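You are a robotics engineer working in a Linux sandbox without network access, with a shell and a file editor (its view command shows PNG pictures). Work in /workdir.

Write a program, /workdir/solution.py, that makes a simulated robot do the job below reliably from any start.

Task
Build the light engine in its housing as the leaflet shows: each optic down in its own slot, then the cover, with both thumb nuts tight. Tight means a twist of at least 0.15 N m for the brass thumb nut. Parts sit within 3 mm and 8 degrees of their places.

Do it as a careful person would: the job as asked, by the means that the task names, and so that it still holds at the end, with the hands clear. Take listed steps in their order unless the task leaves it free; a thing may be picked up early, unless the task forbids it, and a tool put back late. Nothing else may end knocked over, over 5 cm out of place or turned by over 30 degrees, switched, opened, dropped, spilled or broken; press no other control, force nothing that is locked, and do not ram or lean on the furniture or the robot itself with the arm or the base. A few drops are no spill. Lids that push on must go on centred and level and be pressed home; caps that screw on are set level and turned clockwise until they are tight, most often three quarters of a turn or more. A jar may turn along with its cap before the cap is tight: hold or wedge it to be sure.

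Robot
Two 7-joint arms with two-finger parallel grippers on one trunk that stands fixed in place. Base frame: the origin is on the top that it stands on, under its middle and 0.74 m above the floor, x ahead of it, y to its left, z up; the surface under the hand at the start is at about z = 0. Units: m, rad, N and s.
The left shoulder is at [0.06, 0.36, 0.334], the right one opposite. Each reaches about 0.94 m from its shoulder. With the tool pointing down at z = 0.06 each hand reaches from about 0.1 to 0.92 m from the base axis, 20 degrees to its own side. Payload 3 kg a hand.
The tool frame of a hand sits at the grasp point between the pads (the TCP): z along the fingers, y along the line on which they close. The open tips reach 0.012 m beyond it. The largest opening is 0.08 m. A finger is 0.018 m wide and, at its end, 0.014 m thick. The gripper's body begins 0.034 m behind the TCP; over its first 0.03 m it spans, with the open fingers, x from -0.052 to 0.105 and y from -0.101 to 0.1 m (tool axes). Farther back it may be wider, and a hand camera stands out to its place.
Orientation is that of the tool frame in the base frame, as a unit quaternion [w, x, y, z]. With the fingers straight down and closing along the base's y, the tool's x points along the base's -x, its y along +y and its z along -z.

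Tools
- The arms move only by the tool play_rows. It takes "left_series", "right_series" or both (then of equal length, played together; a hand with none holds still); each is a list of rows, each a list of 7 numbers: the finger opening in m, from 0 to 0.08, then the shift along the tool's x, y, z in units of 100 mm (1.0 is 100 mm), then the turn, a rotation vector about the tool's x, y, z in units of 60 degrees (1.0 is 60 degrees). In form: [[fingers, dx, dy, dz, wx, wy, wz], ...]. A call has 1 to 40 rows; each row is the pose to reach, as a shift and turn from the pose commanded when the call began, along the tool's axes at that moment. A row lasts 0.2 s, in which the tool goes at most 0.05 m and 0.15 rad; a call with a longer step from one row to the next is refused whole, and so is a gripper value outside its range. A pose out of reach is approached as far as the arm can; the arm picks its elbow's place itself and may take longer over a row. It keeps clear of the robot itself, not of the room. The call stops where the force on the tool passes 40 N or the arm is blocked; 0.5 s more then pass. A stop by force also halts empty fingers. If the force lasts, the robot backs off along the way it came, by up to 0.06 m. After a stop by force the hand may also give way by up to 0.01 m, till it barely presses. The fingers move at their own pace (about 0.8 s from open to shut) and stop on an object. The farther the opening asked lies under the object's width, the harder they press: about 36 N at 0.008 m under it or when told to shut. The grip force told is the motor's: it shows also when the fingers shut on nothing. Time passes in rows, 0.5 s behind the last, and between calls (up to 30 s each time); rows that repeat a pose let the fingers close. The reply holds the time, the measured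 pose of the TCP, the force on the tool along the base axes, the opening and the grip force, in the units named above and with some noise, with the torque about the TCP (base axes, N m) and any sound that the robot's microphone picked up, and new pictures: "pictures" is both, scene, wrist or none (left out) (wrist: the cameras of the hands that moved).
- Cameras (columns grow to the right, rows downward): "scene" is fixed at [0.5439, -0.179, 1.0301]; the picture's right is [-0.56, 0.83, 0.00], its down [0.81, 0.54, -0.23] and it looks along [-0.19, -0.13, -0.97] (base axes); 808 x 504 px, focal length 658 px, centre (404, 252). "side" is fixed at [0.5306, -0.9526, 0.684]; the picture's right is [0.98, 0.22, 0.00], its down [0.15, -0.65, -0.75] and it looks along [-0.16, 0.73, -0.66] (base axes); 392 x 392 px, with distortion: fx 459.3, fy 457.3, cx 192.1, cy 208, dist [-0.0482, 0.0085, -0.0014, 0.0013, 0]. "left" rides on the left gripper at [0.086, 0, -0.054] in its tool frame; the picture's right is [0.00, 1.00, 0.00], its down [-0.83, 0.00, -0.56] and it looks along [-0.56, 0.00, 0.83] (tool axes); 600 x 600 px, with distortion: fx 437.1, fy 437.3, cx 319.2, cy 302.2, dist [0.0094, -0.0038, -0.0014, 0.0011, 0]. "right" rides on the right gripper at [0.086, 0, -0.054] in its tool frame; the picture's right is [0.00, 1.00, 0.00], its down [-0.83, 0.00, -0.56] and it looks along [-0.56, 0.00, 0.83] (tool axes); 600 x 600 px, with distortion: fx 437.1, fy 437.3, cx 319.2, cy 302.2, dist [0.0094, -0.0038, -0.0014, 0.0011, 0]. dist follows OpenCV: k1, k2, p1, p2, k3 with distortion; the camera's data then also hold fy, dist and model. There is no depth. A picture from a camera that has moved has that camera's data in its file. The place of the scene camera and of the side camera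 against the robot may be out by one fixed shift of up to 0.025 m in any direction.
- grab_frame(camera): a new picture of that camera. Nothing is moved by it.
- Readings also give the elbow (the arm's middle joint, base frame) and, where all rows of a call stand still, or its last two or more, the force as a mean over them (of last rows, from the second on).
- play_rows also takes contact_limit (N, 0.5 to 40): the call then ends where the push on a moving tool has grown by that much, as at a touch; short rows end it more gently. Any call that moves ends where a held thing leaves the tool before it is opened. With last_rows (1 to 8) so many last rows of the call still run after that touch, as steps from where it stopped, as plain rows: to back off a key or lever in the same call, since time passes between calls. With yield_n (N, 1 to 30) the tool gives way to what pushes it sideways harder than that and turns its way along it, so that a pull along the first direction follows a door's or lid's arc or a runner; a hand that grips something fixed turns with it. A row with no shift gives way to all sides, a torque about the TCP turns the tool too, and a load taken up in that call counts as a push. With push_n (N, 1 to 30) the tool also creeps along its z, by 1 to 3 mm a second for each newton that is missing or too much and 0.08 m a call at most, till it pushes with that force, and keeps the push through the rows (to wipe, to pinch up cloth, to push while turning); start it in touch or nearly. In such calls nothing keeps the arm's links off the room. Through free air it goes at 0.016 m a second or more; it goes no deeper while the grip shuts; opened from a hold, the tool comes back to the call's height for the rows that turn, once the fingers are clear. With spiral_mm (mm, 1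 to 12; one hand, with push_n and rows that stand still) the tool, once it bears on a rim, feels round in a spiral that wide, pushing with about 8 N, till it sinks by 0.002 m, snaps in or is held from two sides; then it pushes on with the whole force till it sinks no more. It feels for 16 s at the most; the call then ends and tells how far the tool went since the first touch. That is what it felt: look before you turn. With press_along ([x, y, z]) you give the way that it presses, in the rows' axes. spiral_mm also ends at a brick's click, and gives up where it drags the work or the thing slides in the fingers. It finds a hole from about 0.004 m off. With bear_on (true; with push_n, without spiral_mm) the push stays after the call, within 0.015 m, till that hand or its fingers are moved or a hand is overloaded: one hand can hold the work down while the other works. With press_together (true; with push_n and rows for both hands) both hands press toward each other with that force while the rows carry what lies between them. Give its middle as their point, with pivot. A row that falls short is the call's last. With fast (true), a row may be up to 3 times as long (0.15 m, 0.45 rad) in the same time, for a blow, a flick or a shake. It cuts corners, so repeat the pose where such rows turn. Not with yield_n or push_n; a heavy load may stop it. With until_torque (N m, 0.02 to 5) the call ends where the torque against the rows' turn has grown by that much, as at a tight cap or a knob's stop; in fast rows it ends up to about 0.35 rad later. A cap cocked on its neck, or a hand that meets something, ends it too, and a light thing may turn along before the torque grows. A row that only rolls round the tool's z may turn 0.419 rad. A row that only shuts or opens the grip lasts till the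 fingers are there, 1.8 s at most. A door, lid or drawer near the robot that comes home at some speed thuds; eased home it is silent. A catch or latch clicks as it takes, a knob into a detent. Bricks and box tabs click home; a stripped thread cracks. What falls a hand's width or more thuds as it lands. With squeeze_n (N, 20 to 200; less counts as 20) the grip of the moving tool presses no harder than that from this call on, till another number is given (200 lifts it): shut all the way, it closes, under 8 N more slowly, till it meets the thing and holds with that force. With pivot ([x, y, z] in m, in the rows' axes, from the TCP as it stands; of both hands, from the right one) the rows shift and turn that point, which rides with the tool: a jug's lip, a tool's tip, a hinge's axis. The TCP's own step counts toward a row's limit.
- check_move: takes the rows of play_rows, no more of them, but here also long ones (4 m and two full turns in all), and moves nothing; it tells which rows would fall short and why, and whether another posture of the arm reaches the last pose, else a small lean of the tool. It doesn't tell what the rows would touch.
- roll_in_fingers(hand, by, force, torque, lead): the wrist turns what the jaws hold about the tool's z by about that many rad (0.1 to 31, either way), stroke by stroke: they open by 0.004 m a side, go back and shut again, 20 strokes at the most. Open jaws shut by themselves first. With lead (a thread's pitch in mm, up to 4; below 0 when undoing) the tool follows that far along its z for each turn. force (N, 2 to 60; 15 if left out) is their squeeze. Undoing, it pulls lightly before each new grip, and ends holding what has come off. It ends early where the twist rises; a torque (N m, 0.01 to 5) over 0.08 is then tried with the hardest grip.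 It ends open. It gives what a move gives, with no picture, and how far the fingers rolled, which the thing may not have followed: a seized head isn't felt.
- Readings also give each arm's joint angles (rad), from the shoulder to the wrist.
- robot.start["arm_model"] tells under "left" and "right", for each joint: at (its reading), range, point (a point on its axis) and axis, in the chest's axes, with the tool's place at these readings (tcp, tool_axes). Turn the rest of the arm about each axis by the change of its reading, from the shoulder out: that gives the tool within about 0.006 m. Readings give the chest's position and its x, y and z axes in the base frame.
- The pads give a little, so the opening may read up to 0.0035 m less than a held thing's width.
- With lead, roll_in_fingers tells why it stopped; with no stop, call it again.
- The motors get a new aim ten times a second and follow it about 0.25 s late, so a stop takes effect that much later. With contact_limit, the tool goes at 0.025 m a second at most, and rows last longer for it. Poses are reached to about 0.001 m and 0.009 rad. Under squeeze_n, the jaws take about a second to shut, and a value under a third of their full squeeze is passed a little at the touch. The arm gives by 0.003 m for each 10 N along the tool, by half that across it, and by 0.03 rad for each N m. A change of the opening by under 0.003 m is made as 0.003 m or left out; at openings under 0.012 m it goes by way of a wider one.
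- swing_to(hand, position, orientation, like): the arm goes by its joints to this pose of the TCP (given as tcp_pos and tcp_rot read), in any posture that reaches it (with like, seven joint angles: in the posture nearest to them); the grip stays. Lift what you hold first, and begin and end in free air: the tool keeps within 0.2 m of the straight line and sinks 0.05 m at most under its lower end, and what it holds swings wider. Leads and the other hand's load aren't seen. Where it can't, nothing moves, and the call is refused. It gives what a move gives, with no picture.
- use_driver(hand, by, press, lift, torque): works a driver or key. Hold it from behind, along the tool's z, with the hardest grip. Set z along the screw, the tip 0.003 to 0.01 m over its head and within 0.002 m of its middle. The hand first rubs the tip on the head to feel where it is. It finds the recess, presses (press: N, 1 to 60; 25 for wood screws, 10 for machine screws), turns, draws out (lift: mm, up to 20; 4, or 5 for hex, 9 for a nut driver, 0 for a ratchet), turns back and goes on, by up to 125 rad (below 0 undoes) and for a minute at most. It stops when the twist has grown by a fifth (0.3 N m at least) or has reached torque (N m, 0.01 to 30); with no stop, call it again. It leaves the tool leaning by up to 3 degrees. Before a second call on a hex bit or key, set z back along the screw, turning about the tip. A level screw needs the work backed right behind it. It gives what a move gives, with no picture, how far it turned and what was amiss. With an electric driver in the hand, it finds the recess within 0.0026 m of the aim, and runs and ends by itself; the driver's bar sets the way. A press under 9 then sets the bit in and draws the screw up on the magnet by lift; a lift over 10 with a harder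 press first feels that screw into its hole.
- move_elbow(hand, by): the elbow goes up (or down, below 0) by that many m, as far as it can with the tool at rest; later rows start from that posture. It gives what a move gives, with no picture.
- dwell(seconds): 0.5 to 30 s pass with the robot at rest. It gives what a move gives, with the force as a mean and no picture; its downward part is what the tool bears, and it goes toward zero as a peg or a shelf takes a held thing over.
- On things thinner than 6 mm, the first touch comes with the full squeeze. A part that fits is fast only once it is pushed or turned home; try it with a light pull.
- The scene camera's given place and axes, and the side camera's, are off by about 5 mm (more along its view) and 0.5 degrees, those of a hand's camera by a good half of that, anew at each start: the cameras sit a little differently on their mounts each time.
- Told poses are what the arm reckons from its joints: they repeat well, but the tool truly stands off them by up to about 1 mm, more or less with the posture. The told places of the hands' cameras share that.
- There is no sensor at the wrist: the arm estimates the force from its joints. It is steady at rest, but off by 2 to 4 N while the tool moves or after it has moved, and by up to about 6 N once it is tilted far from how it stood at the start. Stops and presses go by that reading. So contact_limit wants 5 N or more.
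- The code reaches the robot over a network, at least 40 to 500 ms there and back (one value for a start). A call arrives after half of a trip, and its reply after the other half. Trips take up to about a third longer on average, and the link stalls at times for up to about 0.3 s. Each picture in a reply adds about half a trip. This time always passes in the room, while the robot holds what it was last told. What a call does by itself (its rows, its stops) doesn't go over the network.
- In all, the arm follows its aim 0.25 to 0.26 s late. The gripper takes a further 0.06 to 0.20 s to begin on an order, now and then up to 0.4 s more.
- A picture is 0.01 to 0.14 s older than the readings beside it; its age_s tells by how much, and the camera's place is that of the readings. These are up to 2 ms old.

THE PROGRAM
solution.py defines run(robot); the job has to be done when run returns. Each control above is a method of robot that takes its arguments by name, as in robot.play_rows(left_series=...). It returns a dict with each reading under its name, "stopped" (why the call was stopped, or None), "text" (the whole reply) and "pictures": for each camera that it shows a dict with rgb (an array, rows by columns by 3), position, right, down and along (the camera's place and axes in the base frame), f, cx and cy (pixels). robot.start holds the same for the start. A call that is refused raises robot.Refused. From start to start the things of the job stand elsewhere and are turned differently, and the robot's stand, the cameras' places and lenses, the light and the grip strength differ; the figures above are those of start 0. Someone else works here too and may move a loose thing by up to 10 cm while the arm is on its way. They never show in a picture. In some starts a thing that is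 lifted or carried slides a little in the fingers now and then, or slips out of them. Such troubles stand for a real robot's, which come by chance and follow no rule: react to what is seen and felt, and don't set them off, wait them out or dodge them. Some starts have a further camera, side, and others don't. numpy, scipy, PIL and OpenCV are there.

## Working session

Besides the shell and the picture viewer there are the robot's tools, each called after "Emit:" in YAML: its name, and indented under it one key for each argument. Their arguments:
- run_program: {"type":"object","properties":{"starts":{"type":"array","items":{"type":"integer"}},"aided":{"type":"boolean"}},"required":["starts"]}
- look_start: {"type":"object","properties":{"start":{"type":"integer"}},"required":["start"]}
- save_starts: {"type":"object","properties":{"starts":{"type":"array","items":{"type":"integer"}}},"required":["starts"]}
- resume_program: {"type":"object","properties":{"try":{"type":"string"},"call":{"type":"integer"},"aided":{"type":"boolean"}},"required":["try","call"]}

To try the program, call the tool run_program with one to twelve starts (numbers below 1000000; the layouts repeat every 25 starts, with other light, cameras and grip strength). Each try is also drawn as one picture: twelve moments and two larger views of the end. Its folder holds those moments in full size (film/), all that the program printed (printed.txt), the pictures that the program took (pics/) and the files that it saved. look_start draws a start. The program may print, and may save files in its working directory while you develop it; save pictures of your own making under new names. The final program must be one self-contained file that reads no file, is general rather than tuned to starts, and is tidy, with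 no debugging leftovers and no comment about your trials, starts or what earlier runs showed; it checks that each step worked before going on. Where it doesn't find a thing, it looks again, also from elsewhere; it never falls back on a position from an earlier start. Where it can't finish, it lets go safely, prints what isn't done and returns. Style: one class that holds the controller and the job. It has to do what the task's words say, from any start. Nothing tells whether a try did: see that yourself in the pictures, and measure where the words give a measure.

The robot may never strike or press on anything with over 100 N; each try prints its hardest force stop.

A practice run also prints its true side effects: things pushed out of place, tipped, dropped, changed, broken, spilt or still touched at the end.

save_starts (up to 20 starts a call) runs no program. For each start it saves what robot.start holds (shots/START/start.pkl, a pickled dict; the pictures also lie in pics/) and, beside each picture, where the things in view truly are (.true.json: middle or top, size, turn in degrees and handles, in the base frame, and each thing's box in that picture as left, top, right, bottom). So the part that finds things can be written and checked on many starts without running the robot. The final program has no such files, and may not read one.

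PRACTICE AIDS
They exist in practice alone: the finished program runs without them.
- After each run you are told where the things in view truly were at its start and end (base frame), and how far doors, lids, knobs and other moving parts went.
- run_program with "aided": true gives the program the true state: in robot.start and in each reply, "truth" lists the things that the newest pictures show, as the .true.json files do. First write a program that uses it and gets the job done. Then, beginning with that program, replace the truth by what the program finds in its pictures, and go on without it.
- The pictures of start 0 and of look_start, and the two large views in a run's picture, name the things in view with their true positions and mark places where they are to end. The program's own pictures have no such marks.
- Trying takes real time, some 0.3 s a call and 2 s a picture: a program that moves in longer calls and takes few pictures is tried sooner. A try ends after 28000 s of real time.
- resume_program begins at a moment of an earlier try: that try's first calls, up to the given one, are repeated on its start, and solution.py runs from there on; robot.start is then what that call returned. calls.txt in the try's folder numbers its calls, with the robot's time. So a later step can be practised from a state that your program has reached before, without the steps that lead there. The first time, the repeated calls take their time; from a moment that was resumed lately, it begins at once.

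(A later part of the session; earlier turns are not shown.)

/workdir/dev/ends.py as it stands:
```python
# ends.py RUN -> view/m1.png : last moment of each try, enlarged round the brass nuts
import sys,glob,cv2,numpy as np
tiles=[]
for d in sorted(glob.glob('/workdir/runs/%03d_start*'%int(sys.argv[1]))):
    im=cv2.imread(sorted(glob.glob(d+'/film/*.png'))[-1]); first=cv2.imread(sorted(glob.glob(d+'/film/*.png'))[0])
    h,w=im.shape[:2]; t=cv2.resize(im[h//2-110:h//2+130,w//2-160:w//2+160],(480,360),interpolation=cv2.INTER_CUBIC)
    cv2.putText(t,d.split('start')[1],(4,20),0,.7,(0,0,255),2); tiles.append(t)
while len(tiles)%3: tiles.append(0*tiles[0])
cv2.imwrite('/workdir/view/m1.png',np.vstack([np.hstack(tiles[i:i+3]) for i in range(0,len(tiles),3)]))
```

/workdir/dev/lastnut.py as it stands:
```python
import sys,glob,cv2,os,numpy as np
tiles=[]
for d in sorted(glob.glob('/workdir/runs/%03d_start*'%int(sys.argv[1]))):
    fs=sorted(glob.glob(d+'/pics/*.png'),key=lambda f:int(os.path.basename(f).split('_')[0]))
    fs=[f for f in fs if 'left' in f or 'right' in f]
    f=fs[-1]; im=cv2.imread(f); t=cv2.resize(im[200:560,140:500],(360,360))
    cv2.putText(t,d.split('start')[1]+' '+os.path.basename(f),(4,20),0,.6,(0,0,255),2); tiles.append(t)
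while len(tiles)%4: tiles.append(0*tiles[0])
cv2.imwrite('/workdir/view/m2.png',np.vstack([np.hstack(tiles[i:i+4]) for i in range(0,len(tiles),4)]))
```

View /workdir/view/m2.png

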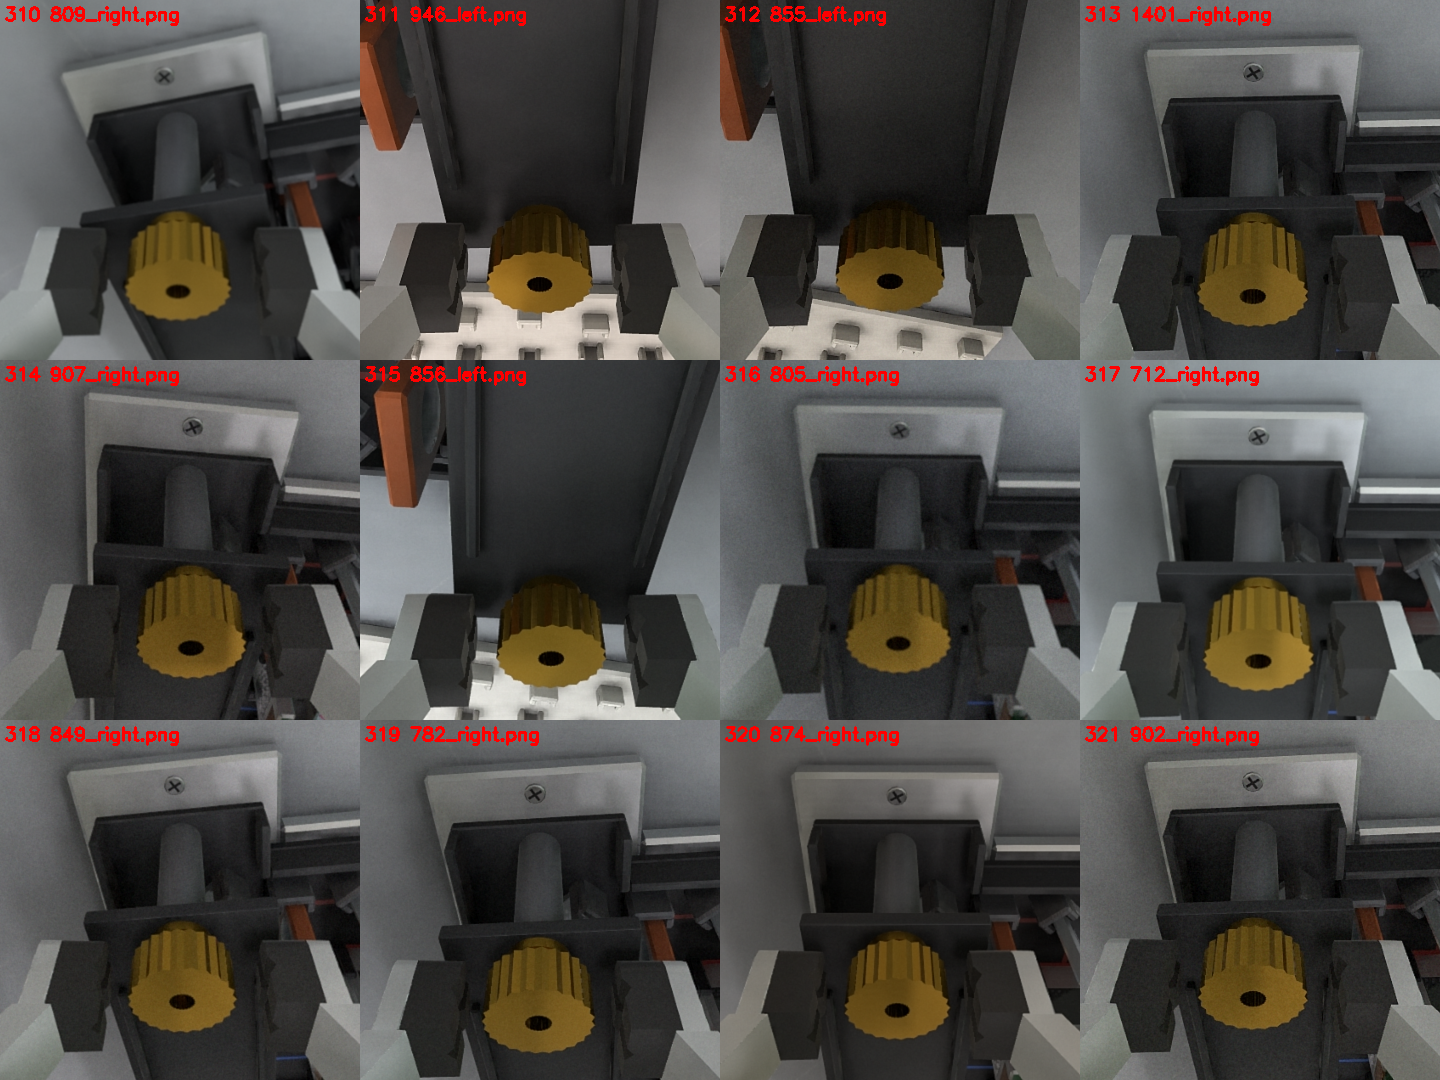

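Emit:
run_program:
  starts: [300,301,302,303,304,305,306,307,308,309,322,323]

```text
start 300: the program ran to its end; ended at 1804 s after 765 calls; force stops 0; side effects: none; picture: runs/065_start300/film.png
truly, at the start (base frame, m): ultraviolet filter middle [0.593, -0.366, 0.027], turned -55.0 degrees; lens array middle [0.514, -0.421, 0.027], turned -55.0 degrees; lens array middle [0.578, -0.457, 0.027], turned -55.0 degrees; polarising converter middle [0.657, -0.402, 0.027], turned -55.0 degrees; condenser middle [0.499, -0.512, 0.027], turned -55.0 degrees; yellow colour splitter middle [0.552, -0.475, 0.027], turned -55.0 degrees; pink colour splitter middle [0.54, -0.403, 0.027], turned -55.0 degrees; fold mirror middle [0.462, -0.458, 0.027], turned -55.0 degrees; fold mirror middle [0.631, -0.42, 0.027], turned -55.0 degrees; fold mirror middle [0.619, -0.348, 0.027], turned -55.0 degrees; relay lens middle [0.566, -0.384, 0.027], turned -55.0 degrees; blue picture panel middle [0.604, -0.438, 0.034], turned -55.0 degrees; green picture panel middle [0.488, -0.439, 0.034], turned -55.0 degrees; red picture panel middle [0.526, -0.493, 0.034], turned -55.0 degrees; cross prism middle [0.211, -0.432, 0.017], turned -13.0 degrees; flanged objective middle [0.327, -0.057, 0.02], turned 4.0 degrees
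truly, at the end (base frame, m): ultraviolet filter middle [0.28, -0.1, 0.031], turned 45.0 degrees; lens array middle [0.296, -0.117, 0.031], turned 45.0 degrees; lens array middle [0.313, -0.134, 0.031], turned 44.0 degrees; polarising converter middle [0.33, -0.151, 0.031], turned 45.0 degrees; condenser middle [0.349, -0.169, 0.031], turned 45.0 degrees; yellow colour splitter middle [0.379, -0.2, 0.031], turned -90.0 degrees; pink colour splitter middle [0.417, -0.237, 0.031], turned -90.0 degrees; fold mirror middle [0.331, -0.248, 0.031], turned -90.0 degrees; fold mirror middle [0.454, -0.275, 0.031], turned -90.0 degrees; fold mirror middle [0.405, -0.323, 0.031], turned 0.0 degrees; relay lens middle [0.43, -0.299, 0.031], turned -45.0 degrees; blue picture panel middle [0.351, -0.268, 0.038], turned -135.0 degrees; green picture panel middle [0.386, -0.268, 0.038], turned -45.0 degrees; red picture panel middle [0.386, -0.302, 0.038], turned 45.0 degrees; cross prism middle [0.368, -0.285, 0.029], turned 45.0 degrees; flanged objective middle [0.331, -0.323, 0.032], turned -45.0 degrees
All optics sit in their slots, the cover is on and both thumb nuts are tight.

start 301: the program ran to its end; ended at 2496 s after 1209 calls; force stops 0; side effects: none; picture: runs/065_start301/film.png
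truly, at the start (base frame, m): ultraviolet filter middle [0.179, 0.046, 0.027], turned -137.0 degrees; lens array middle [0.113, 0.116, 0.027], turned -137.0 degrees; lens array middle [0.087, 0.047, 0.027], turned -137.0 degrees; polarising converter middle [0.152, -0.023, 0.027], turned -137.0 degrees; condenser middle [0.021, 0.118, 0.027], turned -137.0 degrees; yellow colour splitter middle [0.065, 0.071, 0.027], turned -137.0 degrees; pink colour splitter middle [0.135, 0.092, 0.027], turned -137.0 degrees; fold mirror middle [0.07, 0.163, 0.027], turned -137.0 degrees; fold mirror middle [0.13, 0.001, 0.027], turned -137.0 degrees; fold mirror middle [0.2, 0.022, 0.027], turned -137.0 degrees; relay lens middle [0.157, 0.069, 0.027], turned -137.0 degrees; blue picture panel middle [0.109, 0.024, 0.034], turned -137.0 degrees; green picture panel middle [0.091, 0.139, 0.034], turned -137.0 degrees; red picture panel middle [0.043, 0.094, 0.034], turned -137.0 degrees; cross prism middle [0.141, 0.218, 0.017], turned -116.0 degrees; flanged objective middle [0.236, 0.38, 0.02], turned -133.0 degrees
truly, at the end (base frame, m): ultraviolet filter middle [0.466, 0.287, 0.031], turned -45.0 degrees; lens array middle [0.449, 0.27, 0.031], turned 135.0 degrees; lens array middle [0.432, 0.253, 0.031], turned -45.0 degrees; polarising converter middle [0.415, 0.236, 0.031], turned -45.0 degrees; condenser middle [0.396, 0.217, 0.031], turned -45.0 degrees; yellow colour splitter middle [0.366, 0.187, 0.031], turned 0.0 degrees; pink colour splitter middle [0.329, 0.149, 0.031], turned -180.0 degrees; fold mirror middle [0.318, 0.235, 0.031], turned 0.0 degrees; fold mirror middle [0.291, 0.111, 0.031], turned 180.0 degrees; fold mirror middle [0.243, 0.16,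 0.031], turned -90.0 degrees; relay lens middle [0.268, 0.136, 0.031], turned -135.0 degrees; blue picture panel middle [0.298, 0.214, 0.038], turned -45.0 degrees; green picture panel middle [0.298, 0.18, 0.038], turned -135.0 degrees; red picture panel middle [0.263, 0.181, 0.038], turned 135.0 degrees; cross prism middle [0.281, 0.198, 0.029], turned -135.0 degrees; flanged objective middle [0.243, 0.235, 0.032], turned -135.0 degrees
Setback: the objective is not where it was.
Setback: the nut is not where it was.
All optics sit in their slots, the cover is on and both thumb nuts are tight.

start 302: the program ran to its end; ended at 2488 s after 991 calls; force stops 0; side effects: none; picture: runs/065_start302/film.png
truly, at the start (base frame, m): ultraviolet filter middle [0.504, -0.415, 0.027], turned -68.0 degrees; lens array middle [0.415, -0.451, 0.027], turned -68.0 degrees; lens array middle [0.469, -0.5, 0.027], turned -68.0 degrees; polarising converter middle [0.558, -0.465, 0.027], turned -68.0 degrees; condenser middle [0.38, -0.536, 0.027], turned -68.0 degrees; yellow colour splitter middle [0.439, -0.512, 0.027], turned -68.0 degrees; pink colour splitter middle [0.444, -0.439, 0.027], turned -68.0 degrees; fold mirror middle [0.355, -0.474, 0.027], turned -68.0 degrees; fold mirror middle [0.528, -0.477, 0.027], turned -68.0 degrees; fold mirror middle [0.534, -0.404, 0.027], turned -68.0 degrees; relay lens middle [0.474, -0.427, 0.027], turned -68.0 degrees; blue picture panel middle [0.499, -0.489, 0.034], turned -68.0 degrees; green picture panel middle [0.385, -0.463, 0.034], turned -68.0 degrees; red picture panel middle [0.409, -0.524, 0.034], turned -68.0 degrees; cross prism middle [0.512, -0.19, 0.017], turned -15.0 degrees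; flanged objective middle [0.538, -0.257, 0.02], turned 114.0 degrees
truly, at the end (base frame, m): ultraviolet filter middle [0.279, -0.1, 0.031], turned 45.0 degrees; lens array middle [0.297, -0.117, 0.031], turned -135.0 degrees; lens array middle [0.313, -0.134, 0.031], turned 45.0 degrees; polarising converter middle [0.33, -0.151, 0.031], turned 45.0 degrees; condenser middle [0.349, -0.169, 0.031], turned 45.0 degrees; yellow colour splitter middle [0.379, -0.2, 0.031], turned -90.0 degrees; pink colour splitter middle [0.417, -0.237, 0.031], turned -90.0 degrees; fold mirror middle [0.331, -0.248, 0.031], turned 90.0 degrees; fold mirror middle [0.454, -0.274, 0.031], turned -90.0 degrees; fold mirror middle [0.406, -0.322, 0.031], turned 0.0 degrees; relay lens middle [0.43, -0.299, 0.031], turned -45.0 degrees; blue picture panel middle [0.352, -0.268, 0.038], turned -135.0 degrees; green picture panel middle [0.385, -0.268, 0.038], turned -45.0 degrees; red picture panel middle [0.385, -0.302, 0.038], turned 45.0 degrees; cross prism middle [0.369, -0.285, 0.029], turned -45.0 degrees; flanged objective middle [0.331, -0.323, 0.032], turned -45.0 degrees
Setback: the lens array slipped out of the fingers.
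Setback: the lens array slipped out of the fingers.
Setback: the lens array slipped out of the fingers.
All optics sit in their slots, the cover is on and both thumb nuts are tight.

start 303: the program ran to its end; ended at 1417 s after 709 calls; force stops 0; side effects: none; picture: runs/065_start303/film.png
truly, at the start (base frame, m): ultraviolet filter middle [0.538, -0.34, 0.027], turned -40.0 degrees; lens array middle [0.476, -0.414, 0.027], turned -40.0 degrees; lens array middle [0.547, -0.432, 0.027], turned -40.0 degrees; polarising converter middle [0.609, -0.359, 0.027], turned -40.0 degrees; condenser middle [0.485, -0.505, 0.027], turned -40.0 degrees; yellow colour splitter middle [0.526, -0.456, 0.027], turned -40.0 degrees; pink colour splitter middle [0.496, -0.389, 0.027], turned -40.0 degrees; fold mirror middle [0.435, -0.463, 0.027], turned -40.0 degrees; fold mirror middle [0.588, -0.383, 0.027], turned -40.0 degrees; fold mirror middle [0.558, -0.316, 0.027], turned -40.0 degrees; relay lens middle [0.517, -0.365, 0.027], turned -40.0 degrees; blue picture panel middle [0.568, -0.407, 0.034], turned -40.0 degrees; green picture panel middle [0.455, -0.438, 0.034], turned -40.0 degrees; red picture panel middle [0.506, -0.481, 0.034], turned -40.0 degrees; cross prism middle [0.095, 0.11, 0.017], turned -124.0 degrees; flanged objective middle [0.179, -0.2, 0.02], turned -36.0 degrees
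truly, at the end (base frame, m): ultraviolet filter middle [0.279, -0.1, 0.031], turned 45.0 degrees; lens array middle [0.297, -0.117, 0.031], turned 45.0 degrees; lens array middle [0.313, -0.134, 0.031], turned 45.0 degrees; polarising converter middle [0.33, -0.151, 0.031], turned 45.0 degrees; condenser middle [0.349, -0.169, 0.031], turned 45.0 degrees; yellow colour splitter middle [0.379, -0.2, 0.031], turned -90.0 degrees; pink colour splitter middle [0.417, -0.237, 0.031], turned -90.0 degrees; fold mirror middle [0.331, -0.248, 0.031], turned -90.0 degrees; fold mirror middle [0.454, -0.274, 0.031], turned -90.0 degrees; fold mirror middle [0.406, -0.322, 0.031], turned 0.0 degrees; relay lens middle [0.43, -0.299, 0.031], turned -45.0 degrees; blue picture panel middle [0.352, -0.268, 0.038], turned 45.0 degrees; green picture panel middle [0.385, -0.268, 0.038], turned -45.0 degrees; red picture panel middle [0.385, -0.302, 0.038], turned 44.0 degrees; cross prism middle [0.369, -0.285, 0.029], turned 135.0 degrees; flanged objective middle [0.331, -0.322, 0.032], turned -45.0 degrees
All optics sit in their slots, the cover is on and both thumb nuts are tight.

start 304: the program ran to its end; ended at 2705 s after 1101 calls; force stops 3, the hardest at 40 N; side effects: none; picture: runs/065_start304/film.png
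truly, at the start (base frame, m): ultraviolet filter middle [0.62, -0.369, 0.027], turned -78.0 degrees; lens array middle [0.526, -0.389, 0.027], turned -78.0 degrees; lens array middle [0.571, -0.447, 0.027], turned -78.0 degrees; polarising converter middle [0.665, -0.428, 0.027], turned -78.0 degrees; condenser middle [0.477, -0.466, 0.027], turned -78.0 degrees; yellow colour splitter middle [0.539, -0.453, 0.027], turned -78.0 degrees; pink colour splitter middle [0.557, -0.382, 0.027], turned -78.0 degrees; fold mirror middle [0.463, -0.402, 0.027], turned -78.0 degrees; fold mirror middle [0.633, -0.434, 0.027], turned -78.0 degrees; fold mirror middle [0.651, -0.363, 0.027], turned -78.0 degrees; relay lens middle [0.589, -0.376, 0.027], turned -78.0 degrees; blue picture panel middle [0.602, -0.441, 0.034], turned -78.0 degrees; green picture panel middle [0.495, -0.395, 0.034], turned -78.0 degrees; red picture panel middle [0.508, -0.46, 0.034], turned -78.0 degrees; cross prism middle [0.163, -0.225, 0.017], turned 178.0 degrees; flanged objective middle [0.256, -0.406, 0.02], turned -94.0 degrees
truly, at the end (base frame, m): ultraviolet filter middle [0.279, -0.1, 0.031], turned 45.0 degrees; lens array middle [0.296, -0.117, 0.031], turned 45.0 degrees; lens array middle [0.313, -0.133, 0.031], turned 45.0 degrees; polarising converter middle [0.33, -0.151, 0.031], turned 45.0 degrees; condenser middle [0.349, -0.169, 0.031], turned 45.0 degrees; yellow colour splitter middle [0.379, -0.2, 0.031], turned -90.0 degrees; pink colour splitter middle [0.416, -0.237, 0.031], turned -90.0 degrees; fold mirror middle [0.331, -0.247, 0.031], turned -90.0 degrees; fold mirror middle [0.454, -0.274, 0.031], turned -90.0 degrees; fold mirror middle [0.406, -0.323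, 0.031], turned 0.0 degrees; relay lens middle [0.43, -0.299, 0.031], turned -45.0 degrees; blue picture panel middle [0.352, -0.268, 0.038], turned -135.0 degrees; green picture panel middle [0.386, -0.268, 0.038], turned -45.0 degrees; red picture panel middle [0.386, -0.302, 0.038], turned -135.0 degrees; cross prism middle [0.368, -0.285, 0.029], turned -135.0 degrees; flanged objective middle [0.331, -0.323, 0.032], turned -44.0 degrees
Setback: the lens array slipped out of the fingers.
Setback: the arm was stopped while it carried the lens array.
Setback: the nut slipped out of the fingers.
All optics sit in their slots, the cover is on and both thumb nuts are tight.

start 305: the program ran to its end; ended at 2187 s after 904 calls; force stops 1, the hardest at 40 N; side effects: none; picture: runs/065_start305/film.png
truly, at the start (base frame, m): ultraviolet filter middle [0.408, -0.374, 0.027], turned -27.0 degrees; lens array middle [0.364, -0.459, 0.027], turned -27.0 degrees; lens array middle [0.438, -0.461, 0.027], turned -27.0 degrees; polarising converter middle [0.481, -0.375, 0.027], turned -27.0 degrees; condenser middle [0.394, -0.546, 0.027], turned -27.0 degrees; yellow colour splitter middle [0.423, -0.489, 0.027], turned -27.0 degrees; pink colour splitter middle [0.379, -0.43, 0.027], turned -27.0 degrees; fold mirror middle [0.335, -0.516, 0.027], turned -27.0 degrees; fold mirror middle [0.467, -0.404, 0.027], turned -27.0 degrees; fold mirror middle [0.423, -0.345, 0.027], turned -27.0 degrees; relay lens middle [0.393, -0.402, 0.027], turned -27.0 degrees; blue picture panel middle [0.452, -0.432, 0.034], turned -27.0 degrees; green picture panel middle [0.35, -0.487, 0.034], turned -27.0 degrees; red picture panel middle [0.408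, -0.518, 0.034], turned -27.0 degrees; cross prism middle [0.17, -0.277, 0.017], turned -159.0 degrees; flanged objective middle [0.266, -0.366, 0.02], turned -5.0 degrees
truly, at the end (base frame, m): ultraviolet filter middle [0.209, -0.029, 0.031], turned 45.0 degrees; lens array middle [0.226, -0.046, 0.031], turned 45.0 degrees; lens array middle [0.243, -0.063, 0.031], turned 45.0 degrees; polarising converter middle [0.26, -0.08, 0.031], turned 45.0 degrees; condenser middle [0.278, -0.098, 0.031], turned 45.0 degrees; yellow colour splitter middle [0.309, -0.129, 0.031], turned 90.0 degrees; pink colour splitter middle [0.346, -0.166, 0.031], turned 90.0 degrees; fold mirror middle [0.26, -0.177, 0.031], turned 90.0 degrees; fold mirror middle [0.384, -0.204, 0.031], turned 90.0 degrees; fold mirror middle [0.335, -0.251, 0.031], turned 0.0 degrees; relay lens middle [0.359, -0.228, 0.031], turned -45.0 degrees; blue picture panel middle [0.281, -0.197, 0.038], turned 45.0 degrees; green picture panel middle [0.314, -0.197, 0.038], turned -45.0 degrees; red picture panel middle [0.315, -0.231, 0.038], turned 45.0 degrees; cross prism middle [0.298, -0.215, 0.029], turned 135.0 degrees; flanged objective middle [0.26, -0.252, 0.032], turned -45.0 degrees
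All optics sit in their slots, the cover is on and both thumb nuts are tight.

start 306: the program ran to its end; ended at 1957 s after 823 calls; force stops 0; side effects: none; picture: runs/065_start306/film.png
truly, at the start (base frame, m): ultraviolet filter middle [0.555, -0.405, 0.027], turned -40.0 degrees; lens array middle [0.493, -0.478, 0.027], turned -40.0 degrees; lens array middle [0.564, -0.496, 0.027], turned -40.0 degrees; polarising converter middle [0.626, -0.423, 0.027], turned -40.0 degrees; condenser middle [0.502, -0.569, 0.027], turned -40.0 degrees; yellow colour splitter middle [0.543, -0.521, 0.027], turned -40.0 degrees; pink colour splitter middle [0.513, -0.454, 0.027], turned -40.0 degrees; fold mirror middle [0.452, -0.527, 0.027], turned -40.0 degrees; fold mirror middle [0.605, -0.447, 0.027], turned -40.0 degrees; fold mirror middle [0.575, -0.38, 0.027], turned -40.0 degrees; relay lens middle [0.534, -0.429, 0.027], turned -40.0 degrees; blue picture panel middle [0.585, -0.472, 0.034], turned -40.0 degrees; green picture panel middle [0.472, -0.502, 0.034], turned -40.0 degrees; red picture panel middle [0.523, -0.545, 0.034], turned -40.0 degrees; cross prism middle [0.411, -0.114, 0.017], turned -153.0 degrees; flanged objective middle [0.345, -0.046, 0.02], turned 106.0 degrees
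truly, at the end (base frame, m): ultraviolet filter middle [0.28, -0.1, 0.031], turned 45.0 degrees; lens array middle [0.296, -0.117, 0.031], turned 45.0 degrees; lens array middle [0.313, -0.134, 0.031], turned 45.0 degrees; polarising converter middle [0.33, -0.151, 0.031], turned 45.0 degrees; condenser middle [0.349, -0.169, 0.031], turned 45.0 degrees; yellow colour splitter middle [0.379, -0.2, 0.031], turned 90.0 degrees; pink colour splitter middle [0.417, -0.237, 0.031], turned -90.0 degrees; fold mirror middle [0.331, -0.248, 0.031], turned 90.0 degrees; fold mirror middle [0.454, -0.275, 0.031], turned -90.0 degrees; fold mirror middle [0.406, -0.322, 0.031], turned 0.0 degrees; relay lens middle [0.43, -0.299, 0.031], turned -45.0 degrees; blue picture panel middle [0.352, -0.268, 0.038], turned 45.0 degrees; green picture panel middle [0.385, -0.268, 0.038], turned -45.0 degrees; red picture panel middle [0.385, -0.302, 0.038], turned 45.0 degrees; cross prism middle [0.369, -0.285, 0.029], turned 135.0 degrees; flanged objective middle [0.331, -0.322, 0.032], turned -45.0 degrees
All optics sit in their slots, the cover is on and both thumb nuts are tight.

start 307: the program ran to its end; ended at 1684 s after 784 calls; force stops 2, the hardest at 40 N; side effects: none; picture: runs/065_start307/film.png
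truly, at the start (base frame, m): ultraviolet filter middle [0.567, -0.426, 0.027], turned -65.0 degrees; lens array middle [0.48, -0.466, 0.027], turned -65.0 degrees; lens array middle [0.536, -0.513, 0.027], turned -65.0 degrees; polarising converter middle [0.624, -0.473, 0.027], turned -65.0 degrees; condenser middle [0.449, -0.553, 0.027], turned -65.0 degrees; yellow colour splitter middle [0.507, -0.526, 0.027], turned -65.0 degrees; pink colour splitter middle [0.509, -0.453, 0.027], turned -65.0 degrees; fold mirror middle [0.421, -0.493, 0.027], turned -65.0 degrees; fold mirror middle [0.594, -0.486, 0.027], turned -65.0 degrees; fold mirror middle [0.596, -0.413, 0.027], turned -65.0 degrees; relay lens middle [0.538, -0.439, 0.027], turned -65.0 degrees; blue picture panel middle [0.565, -0.5, 0.034], turned -65.0 degrees; green picture panel middle [0.451, -0.479, 0.034], turned -65.0 degrees; red picture panel middle [0.478, -0.539, 0.034], turned -65.0 degrees; cross prism middle [0.317, -0.425, 0.017], turned 119.0 degrees; flanged objective middle [0.275, -0.362, 0.02], turned 3.0 degrees
truly, at the end (base frame, m): ultraviolet filter middle [0.28, -0.1, 0.031], turned 45.0 degrees; lens array middle [0.296, -0.117, 0.031], turned 45.0 degrees; lens array middle [0.313, -0.133, 0.031], turned 45.0 degrees; polarising converter middle [0.33, -0.15, 0.031], turned 45.0 degrees; condenser middle [0.349, -0.169, 0.031], turned 45.0 degrees; yellow colour splitter middle [0.379, -0.2, 0.031], turned -90.0 degrees; pink colour splitter middle [0.417, -0.237, 0.031], turned -90.0 degrees; fold mirror middle [0.331, -0.248, 0.031], turned -90.0 degrees; fold mirror middle [0.454, -0.274, 0.031], turned -90.0 degrees; fold mirror middle [0.406, -0.322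, 0.031], turned 0.0 degrees; relay lens middle [0.43, -0.299, 0.031], turned -45.0 degrees; blue picture panel middle [0.351, -0.268, 0.038], turned -135.0 degrees; green picture panel middle [0.386, -0.268, 0.038], turned -45.0 degrees; red picture panel middle [0.386, -0.302, 0.038], turned 45.0 degrees; cross prism middle [0.369, -0.285, 0.029], turned 135.0 degrees; flanged objective middle [0.331, -0.323, 0.032], turned -45.0 degrees
All optics sit in their slots, the cover is on and both thumb nuts are tight.

start 308: the program ran to its end; ended at 2148 s after 1004 calls; force stops 0; side effects: none; picture: runs/065_start308/film.png
truly, at the start (base frame, m): ultraviolet filter middle [0.49, -0.413, 0.027], turned -18.0 degrees; lens array middle [0.461, -0.504, 0.027], turned -18.0 degrees; lens array middle [0.534, -0.494, 0.027], turned -18.0 degrees; polarising converter middle [0.563, -0.403, 0.027], turned -18.0 degrees; condenser middle [0.504, -0.585, 0.027], turned -18.0 degrees; yellow colour splitter middle [0.524, -0.525, 0.027], turned -18.0 degrees; pink colour splitter middle [0.471, -0.474, 0.027], turned -18.0 degrees; fold mirror middle [0.442, -0.565, 0.027], turned -18.0 degrees; fold mirror middle [0.553, -0.433, 0.027], turned -18.0 degrees; fold mirror middle [0.5, -0.383, 0.027], turned -18.0 degrees; relay lens middle [0.481, -0.443, 0.027], turned -18.0 degrees; blue picture panel middle [0.543, -0.464, 0.034], turned -18.0 degrees; green picture panel middle [0.451, -0.535, 0.034], turned -18.0 degrees; red picture panel middle [0.514, -0.555, 0.034], turned -18.0 degrees; cross prism middle [0.223, -0.371, 0.017], turned -132.0 degrees; flanged objective middle [0.204, -0.148, 0.02], turned 62.0 degrees
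truly, at the end (base frame, m): ultraviolet filter middle [0.279, -0.099, 0.031], turned 45.0 degrees; lens array middle [0.297, -0.117, 0.031], turned 45.0 degrees; lens array middle [0.313, -0.134, 0.031], turned 45.0 degrees; polarising converter middle [0.331, -0.151, 0.031], turned 45.0 degrees; condenser middle [0.349, -0.169, 0.031], turned 45.0 degrees; yellow colour splitter middle [0.379, -0.2, 0.031], turned 90.0 degrees; pink colour splitter middle [0.417, -0.237, 0.031], turned 90.0 degrees; fold mirror middle [0.331, -0.247, 0.031], turned 90.0 degrees; fold mirror middle [0.454, -0.274, 0.031], turned 90.0 degrees; fold mirror middle [0.406, -0.322, 0.031], turned 0.0 degrees; relay lens middle [0.43, -0.299, 0.031], turned -45.0 degrees; blue picture panel middle [0.351, -0.268, 0.038], turned 45.0 degrees; green picture panel middle [0.386, -0.268, 0.038], turned -45.0 degrees; red picture panel middle [0.385, -0.302, 0.038], turned 45.0 degrees; cross prism middle [0.369, -0.285, 0.029], turned -135.0 degrees; flanged objective middle [0.331, -0.322, 0.032], turned -45.0 degrees
Setback: the cover slipped out of the fingers.
Setback: the arm was stopped while it carried the nut.
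All optics sit in their slots, the cover is on and both thumb nuts are tight.

start 309: the program ran to its end; ended at 1851 s after 900 calls; force stops 0; side effects: none; picture: runs/065_start309/film.png
truly, at the start (base frame, m): ultraviolet filter middle [0.55, -0.403, 0.027], turned -66.0 degrees; lens array middle [0.462, -0.443, 0.027], turned -66.0 degrees; lens array middle [0.519, -0.49, 0.027], turned -66.0 degrees; polarising converter middle [0.606, -0.45, 0.027], turned -66.0 degrees; condenser middle [0.431, -0.529, 0.027], turned -66.0 degrees; yellow colour splitter middle [0.49, -0.503, 0.027], turned -66.0 degrees; pink colour splitter middle [0.491, -0.429, 0.027], turned -66.0 degrees; fold mirror middle [0.404, -0.469, 0.027], turned -66.0 degrees; fold mirror middle [0.577, -0.463, 0.027], turned -66.0 degrees; fold mirror middle [0.579, -0.39, 0.027], turned -66.0 degrees; relay lens middle [0.52, -0.416, 0.027], turned -66.0 degrees; blue picture panel middle [0.548, -0.476, 0.034], turned -66.0 degrees; green picture panel middle [0.433, -0.456, 0.034], turned -66.0 degrees; red picture panel middle [0.46, -0.516, 0.034], turned -66.0 degrees; cross prism middle [0.115, -0.201, 0.017], turned 54.0 degrees; flanged objective middle [0.04, -0.133, 0.02], turned 26.0 degrees
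truly, at the end (base frame, m): ultraviolet filter middle [0.279, -0.1, 0.031], turned 45.0 degrees; lens array middle [0.296, -0.117, 0.031], turned 45.0 degrees; lens array middle [0.313, -0.134, 0.031], turned 45.0 degrees; polarising converter middle [0.331, -0.151, 0.031], turned 45.0 degrees; condenser middle [0.348, -0.169, 0.031], turned 45.0 degrees; yellow colour splitter middle [0.379, -0.199, 0.031], turned -90.0 degrees; pink colour splitter middle [0.417, -0.237, 0.031], turned -90.0 degrees; fold mirror middle [0.331, -0.247, 0.031], turned -90.0 degrees; fold mirror middle [0.454, -0.274, 0.031], turned -90.0 degrees; fold mirror middle [0.405, -0.322, 0.031], turned 0.0 degrees; relay lens middle [0.43, -0.299, 0.031], turned -45.0 degrees; blue picture panel middle [0.351, -0.268, 0.038], turned 45.0 degrees; green picture panel middle [0.385, -0.268, 0.038], turned -45.0 degrees; red picture panel middle [0.385, -0.302, 0.038], turned 45.0 degrees; cross prism middle [0.368, -0.285, 0.029], turned 45.0 degrees; flanged objective middle [0.331, -0.323, 0.032], turned -45.0 degrees
Setback: the objective is not where it was.
All optics sit in their slots, the cover is on and both thumb nuts are tight.

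start 322: the program ran to its end; ended at 2119 s after 858 calls; force stops 0; side effects: none; picture: runs/065_start322/film.png
truly, at the start (base frame, m): ultraviolet filter middle [0.526, -0.386, 0.027], turned -48.0 degrees; lens array middle [0.455, -0.45, 0.027], turned -48.0 degrees; lens array middle [0.523, -0.478, 0.027], turned -48.0 degrees; polarising converter middle [0.594, -0.413, 0.027], turned -48.0 degrees; condenser middle [0.452, -0.542, 0.027], turned -48.0 degrees; yellow colour splitter middle [0.499, -0.499, 0.027], turned -48.0 degrees; pink colour splitter middle [0.479, -0.429, 0.027], turned -48.0 degrees; fold mirror middle [0.407, -0.493, 0.027], turned -48.0 degrees; fold mirror middle [0.57, -0.435, 0.027], turned -48.0 degrees; fold mirror middle [0.55, -0.365, 0.027], turned -48.0 degrees; relay lens middle [0.502, -0.408, 0.027], turned -48.0 degrees; blue picture panel middle [0.547, -0.456, 0.034], turned -48.0 degrees; green picture panel middle [0.431, -0.472, 0.034], turned -48.0 degrees; red picture panel middle [0.476, -0.521, 0.034], turned -48.0 degrees; cross prism middle [0.258, -0.213, 0.017], turned 112.0 degrees; flanged objective middle [0.156, -0.143, 0.02], turned -44.0 degrees
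truly, at the end (base frame, m): ultraviolet filter middle [0.279, -0.099, 0.031], turned 45.0 degrees; lens array middle [0.296, -0.116, 0.031], turned 45.0 degrees; lens array middle [0.314, -0.134, 0.031], turned 45.0 degrees; polarising converter middle [0.331, -0.151, 0.031], turned 45.0 degrees; condenser middle [0.349, -0.169, 0.031], turned 45.0 degrees; yellow colour splitter middle [0.379, -0.199, 0.031], turned -90.0 degrees; pink colour splitter middle [0.417, -0.237, 0.031], turned -90.0 degrees; fold mirror middle [0.331, -0.248, 0.031], turned -90.0 degrees; fold mirror middle [0.454, -0.275, 0.031], turned -90.0 degrees; fold mirror middle [0.406, -0.323, 0.031], turned 0.0 degrees; relay lens middle [0.429, -0.298, 0.031], turned -45.0 degrees; blue picture panel middle [0.351, -0.268, 0.038], turned 45.0 degrees; green picture panel middle [0.385, -0.268, 0.038], turned -45.0 degrees; red picture panel middle [0.385, -0.302, 0.038], turned 45.0 degrees; cross prism middle [0.369, -0.285, 0.029], turned 45.0 degrees; flanged objective middle [0.331, -0.322, 0.032], turned -45.0 degrees
All optics sit in their slots, the cover is on and both thumb nuts are tight.

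start 323: the program ran to its end; ended at 1781 s after 863 calls; force stops 0; side effects: none; picture: runs/065_start323/film.png
truly, at the start (base frame, m): ultraviolet filter middle [0.554, -0.34, 0.027], turned -48.0 degrees; lens array middle [0.482, -0.404, 0.027], turned -48.0 degrees; lens array middle [0.55, -0.431, 0.027], turned -48.0 degrees; polarising converter middle [0.622, -0.367, 0.027], turned -48.0 degrees; condenser middle [0.479, -0.496, 0.027], turned -48.0 degrees; yellow colour splitter middle [0.527, -0.453, 0.027], turned -48.0 degrees; pink colour splitter middle [0.506, -0.382, 0.027], turned -48.0 degrees; fold mirror middle [0.435, -0.446, 0.027], turned -48.0 degrees; fold mirror middle [0.598, -0.389, 0.027], turned -48.0 degrees; fold mirror middle [0.578, -0.318, 0.027], turned -48.0 degrees; relay lens middle [0.53, -0.361, 0.027], turned -48.0 degrees; blue picture panel middle [0.574, -0.41, 0.034], turned -48.0 degrees; green picture panel middle [0.459, -0.425, 0.034], turned -48.0 degrees; red picture panel middle [0.503, -0.474, 0.034], turned -48.0 degrees; cross prism middle [0.196, -0.225, 0.017], turned -143.0 degrees; flanged objective middle [0.422, -0.134, 0.02], turned 29.0 degrees
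truly, at the end (base frame, m): ultraviolet filter middle [0.28, -0.1, 0.031], turned 45.0 degrees; lens array middle [0.296, -0.117, 0.031], turned 45.0 degrees; lens array middle [0.314, -0.134, 0.031], turned 45.0 degrees; polarising converter middle [0.33, -0.151, 0.031], turned 45.0 degrees; condenser middle [0.349, -0.169, 0.031], turned 45.0 degrees; yellow colour splitter middle [0.379, -0.2, 0.031], turned -90.0 degrees; pink colour splitter middle [0.416, -0.237, 0.031], turned -90.0 degrees; fold mirror middle [0.33, -0.247, 0.031], turned -90.0 degrees; fold mirror middle [0.454, -0.274, 0.031], turned -90.0 degrees; fold mirror middle [0.406, -0.323, 0.031], turned 0.0 degrees; relay lens middle [0.43, -0.298, 0.031], turned -45.0 degrees; blue picture panel middle [0.351, -0.268, 0.038], turned 45.0 degrees; green picture panel middle [0.385, -0.268, 0.038], turned -45.0 degrees; red picture panel middle [0.385, -0.302, 0.038], turned 45.0 degrees; cross prism middle [0.368, -0.285, 0.029], turned -135.0 degrees; flanged objective middle [0.33, -0.323, 0.032], turned -45.0 degrees
Setback: the cover slipped out of the fingers.
All optics sit in their slots, the cover is on and both thumb nuts are tight.
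```

```bash
cd /workdir && python3 dev/ends.py 65 && python3 dev/lastnut.py 65; cmp solution.py runs/065_start300/solution.py && echo same; cat runs/06[45]_start*/printed.txt | sort | uniq -c | sort -rn; echo; grep -l slipped runs/06[45]_start*/printed.txt | wc -l; grep -h slipped runs/06[45]_start*/printed.txt | wc -l; grep -l "not where" runs/06[45]_start*/printed.txt | wc -l;  grep -l "was stopped" runs/06[45]_start*/printed.txt; sed -n 1815,1900p solution.py
```

```text
same
     24 All optics sit in their slots, the cover is on and both thumb nuts are tight.
      5 Setback: the objective is not where it was.
      4 Setback: the lens array slipped out of the fingers.
      3 Setback: the nut slipped out of the fingers.
      3 Setback: the nut is not where it was.
      2 Setback: the objective slipped out of the fingers.
      2 Setback: the cover slipped out of the fingers.
      1 Setback: the prism slipped out of the fingers.
      1 Setback: the nut does not come free.
      1 Setback: the mirror slipped out of the fingers.
      1 Setback: the fingers did not close on the cover.
      1 Setback: the arm was stopped while it carried the nut.
      1 Setback: the arm was stopped while it carried the lens array.
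      1 Setback: the arm was stopped while it carried the cover.

8
13
6
runs/064_start311/printed.txt
runs/065_start304/printed.txt
runs/065_start308/printed.txt
            if radius:
                self.wiggle(arm, radius)
            else:
                rim = self.feel_rim(arm, goal, depth)
            height = self.lower(arm, goal, depth)

    def rewind(self, arm, nut_pose):
        """Centres the open fingers on a nut and turns them back to where a stroke begins."""
        centred = level(*carry(nut_pose, (0, 0, NUT_PINCH)), yaw_of(arm.pose @ DOWN)) @ DOWN
        spin = wrist_turn(arm, arm.wrist_middle) - np.degrees(STROKE / 2)
        back = [centred @ turn("z", share * spin) for share in np.linspace(0, 1, int(abs(spin) / 8) + 2)]
        self.play(arm, between(arm.pose, centred, 3) + back, contact_limit=2 * TOUCH)
        self.raise_elbow(arm)

    def roll(self, arm, seat, height, strokes):
        """Turns a nut clockwise; gives how far it should have sunk, and whether it withstood the torque."""
        due = 0
        for stroke in strokes:
            reply = self.note(self.robot.roll_in_fingers(
                hand=arm.side, by=stroke, lead=THREAD_PITCH, force=20, torque=TORQUE))
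            arm.gap, due = arm.opening, due + THREAD_PITCH * reply["fingers rolled"] / (2 * np.pi)
            self.rewind(arm, seat @ shift(z=max(height - due, 0)))
            if reply["stopped"]:
                return due, "rose to the torque" in reply["stopped"]
        return due, False

    def tighten(self, arm, seat):
        """Runs a nut down its stud until, on the cover, it has twice withstood the fingers.

        Either the twist rises to the torque, or the firm fingers roll on and the nut sinks no more.
        The strokes are short, since a wrist near the end of its range makes the elbow swing.
        """
        nut, height, stands = arm.load, THREAD_HEIGHT, 0
        nut.pose, arm.load, arm.held = seat, None, None
        for strokes in ([1.0], *[[STROKE] * 7] * 7):
            due, withstood = self.roll(arm, seat, height, strokes)
            found = fit([self.look(arm)], nut.form, seat @ shift(z=height), (1, 1, 2, 0, 0, 0), joined([]))
            before, height = height, found.pose[2, 3] - seat[2, 3]
            if found.support < .5:
                raise RuntimeError("the nut is not on its stud")
            stands += height < 3 and (withstood or due > 1 and before - height < due / 3)
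            if stands == 2:
                return
        raise RuntimeError("the nut does not get tight")

    def set_down(self, arm, goal):
        """Lets the load down on the bench; a touch that comes early has to come again."""
        if self.lower(arm, goal, 0) > 2:
            self.lower(arm, goal, 0)

    def set_aside(self, plan):
        """Gets rid of a load gently: on a free spot of the bench, or else right where it is."""
        arm, part = plan.arm, plan.part
        self.glide(arm, shift(z=LIFT) @ arm.pose, 5, contact_limit=2 * TOUCH)
        rest = max(rests_of(part.form), key=lambda pose: pose[2, :3] @ (arm.pose @ arm.held)[2, :3])
        for poses in () if arm.touched else self.free_spots(part, rest):
            for option in self.options([plan], poses):
                if self.travel(arm, shift(z=LIFT) @ option.goal @ plan.grip.pose):
                    self.set_down(arm, option.goal)
                    return
        self.glide(arm, shift(z=-arm.pose[2, 3]) @ arm.pose, 2.5, contact_limit=TOUCH)

    def check_seat(self, views, part):
        """Looks whether a part sits in its place; if that is in doubt, it counts as lost."""
        sway = min(3, 200 / np.ptp(part.form.points))
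        found = fit(views, part.form, part.pose, (1.5, 1.5, 3, sway, sway, sway), self.clutter(part))
        if not (convincing(part.form, found) and sits_at(part, found.pose, part.pose)):
            self.lose(part, part.pose)

    def build_in(self, arm, goal):
        seat = self.sight_place(arm, goal)
        if arm.load.name == "nut":
            self.insert(arm, seat @ shift(z=THREAD_HEIGHT))
            self.tighten(arm, seat)
        else:
            self.insert(arm, seat)

    def move(self, plan, leave):
        """Takes a part, carries it to the plan's goal and leaves it there; the hand ends empty."""
        arm, part = plan.arm, plan.part
        self.approach(plan)
        origin = part.pose
        try:
            self.take(plan)
            if part.name != "nut" or distance(origin, plan.goal) > THREAD_HEIGHT + 1:
                self.bring(plan)
```

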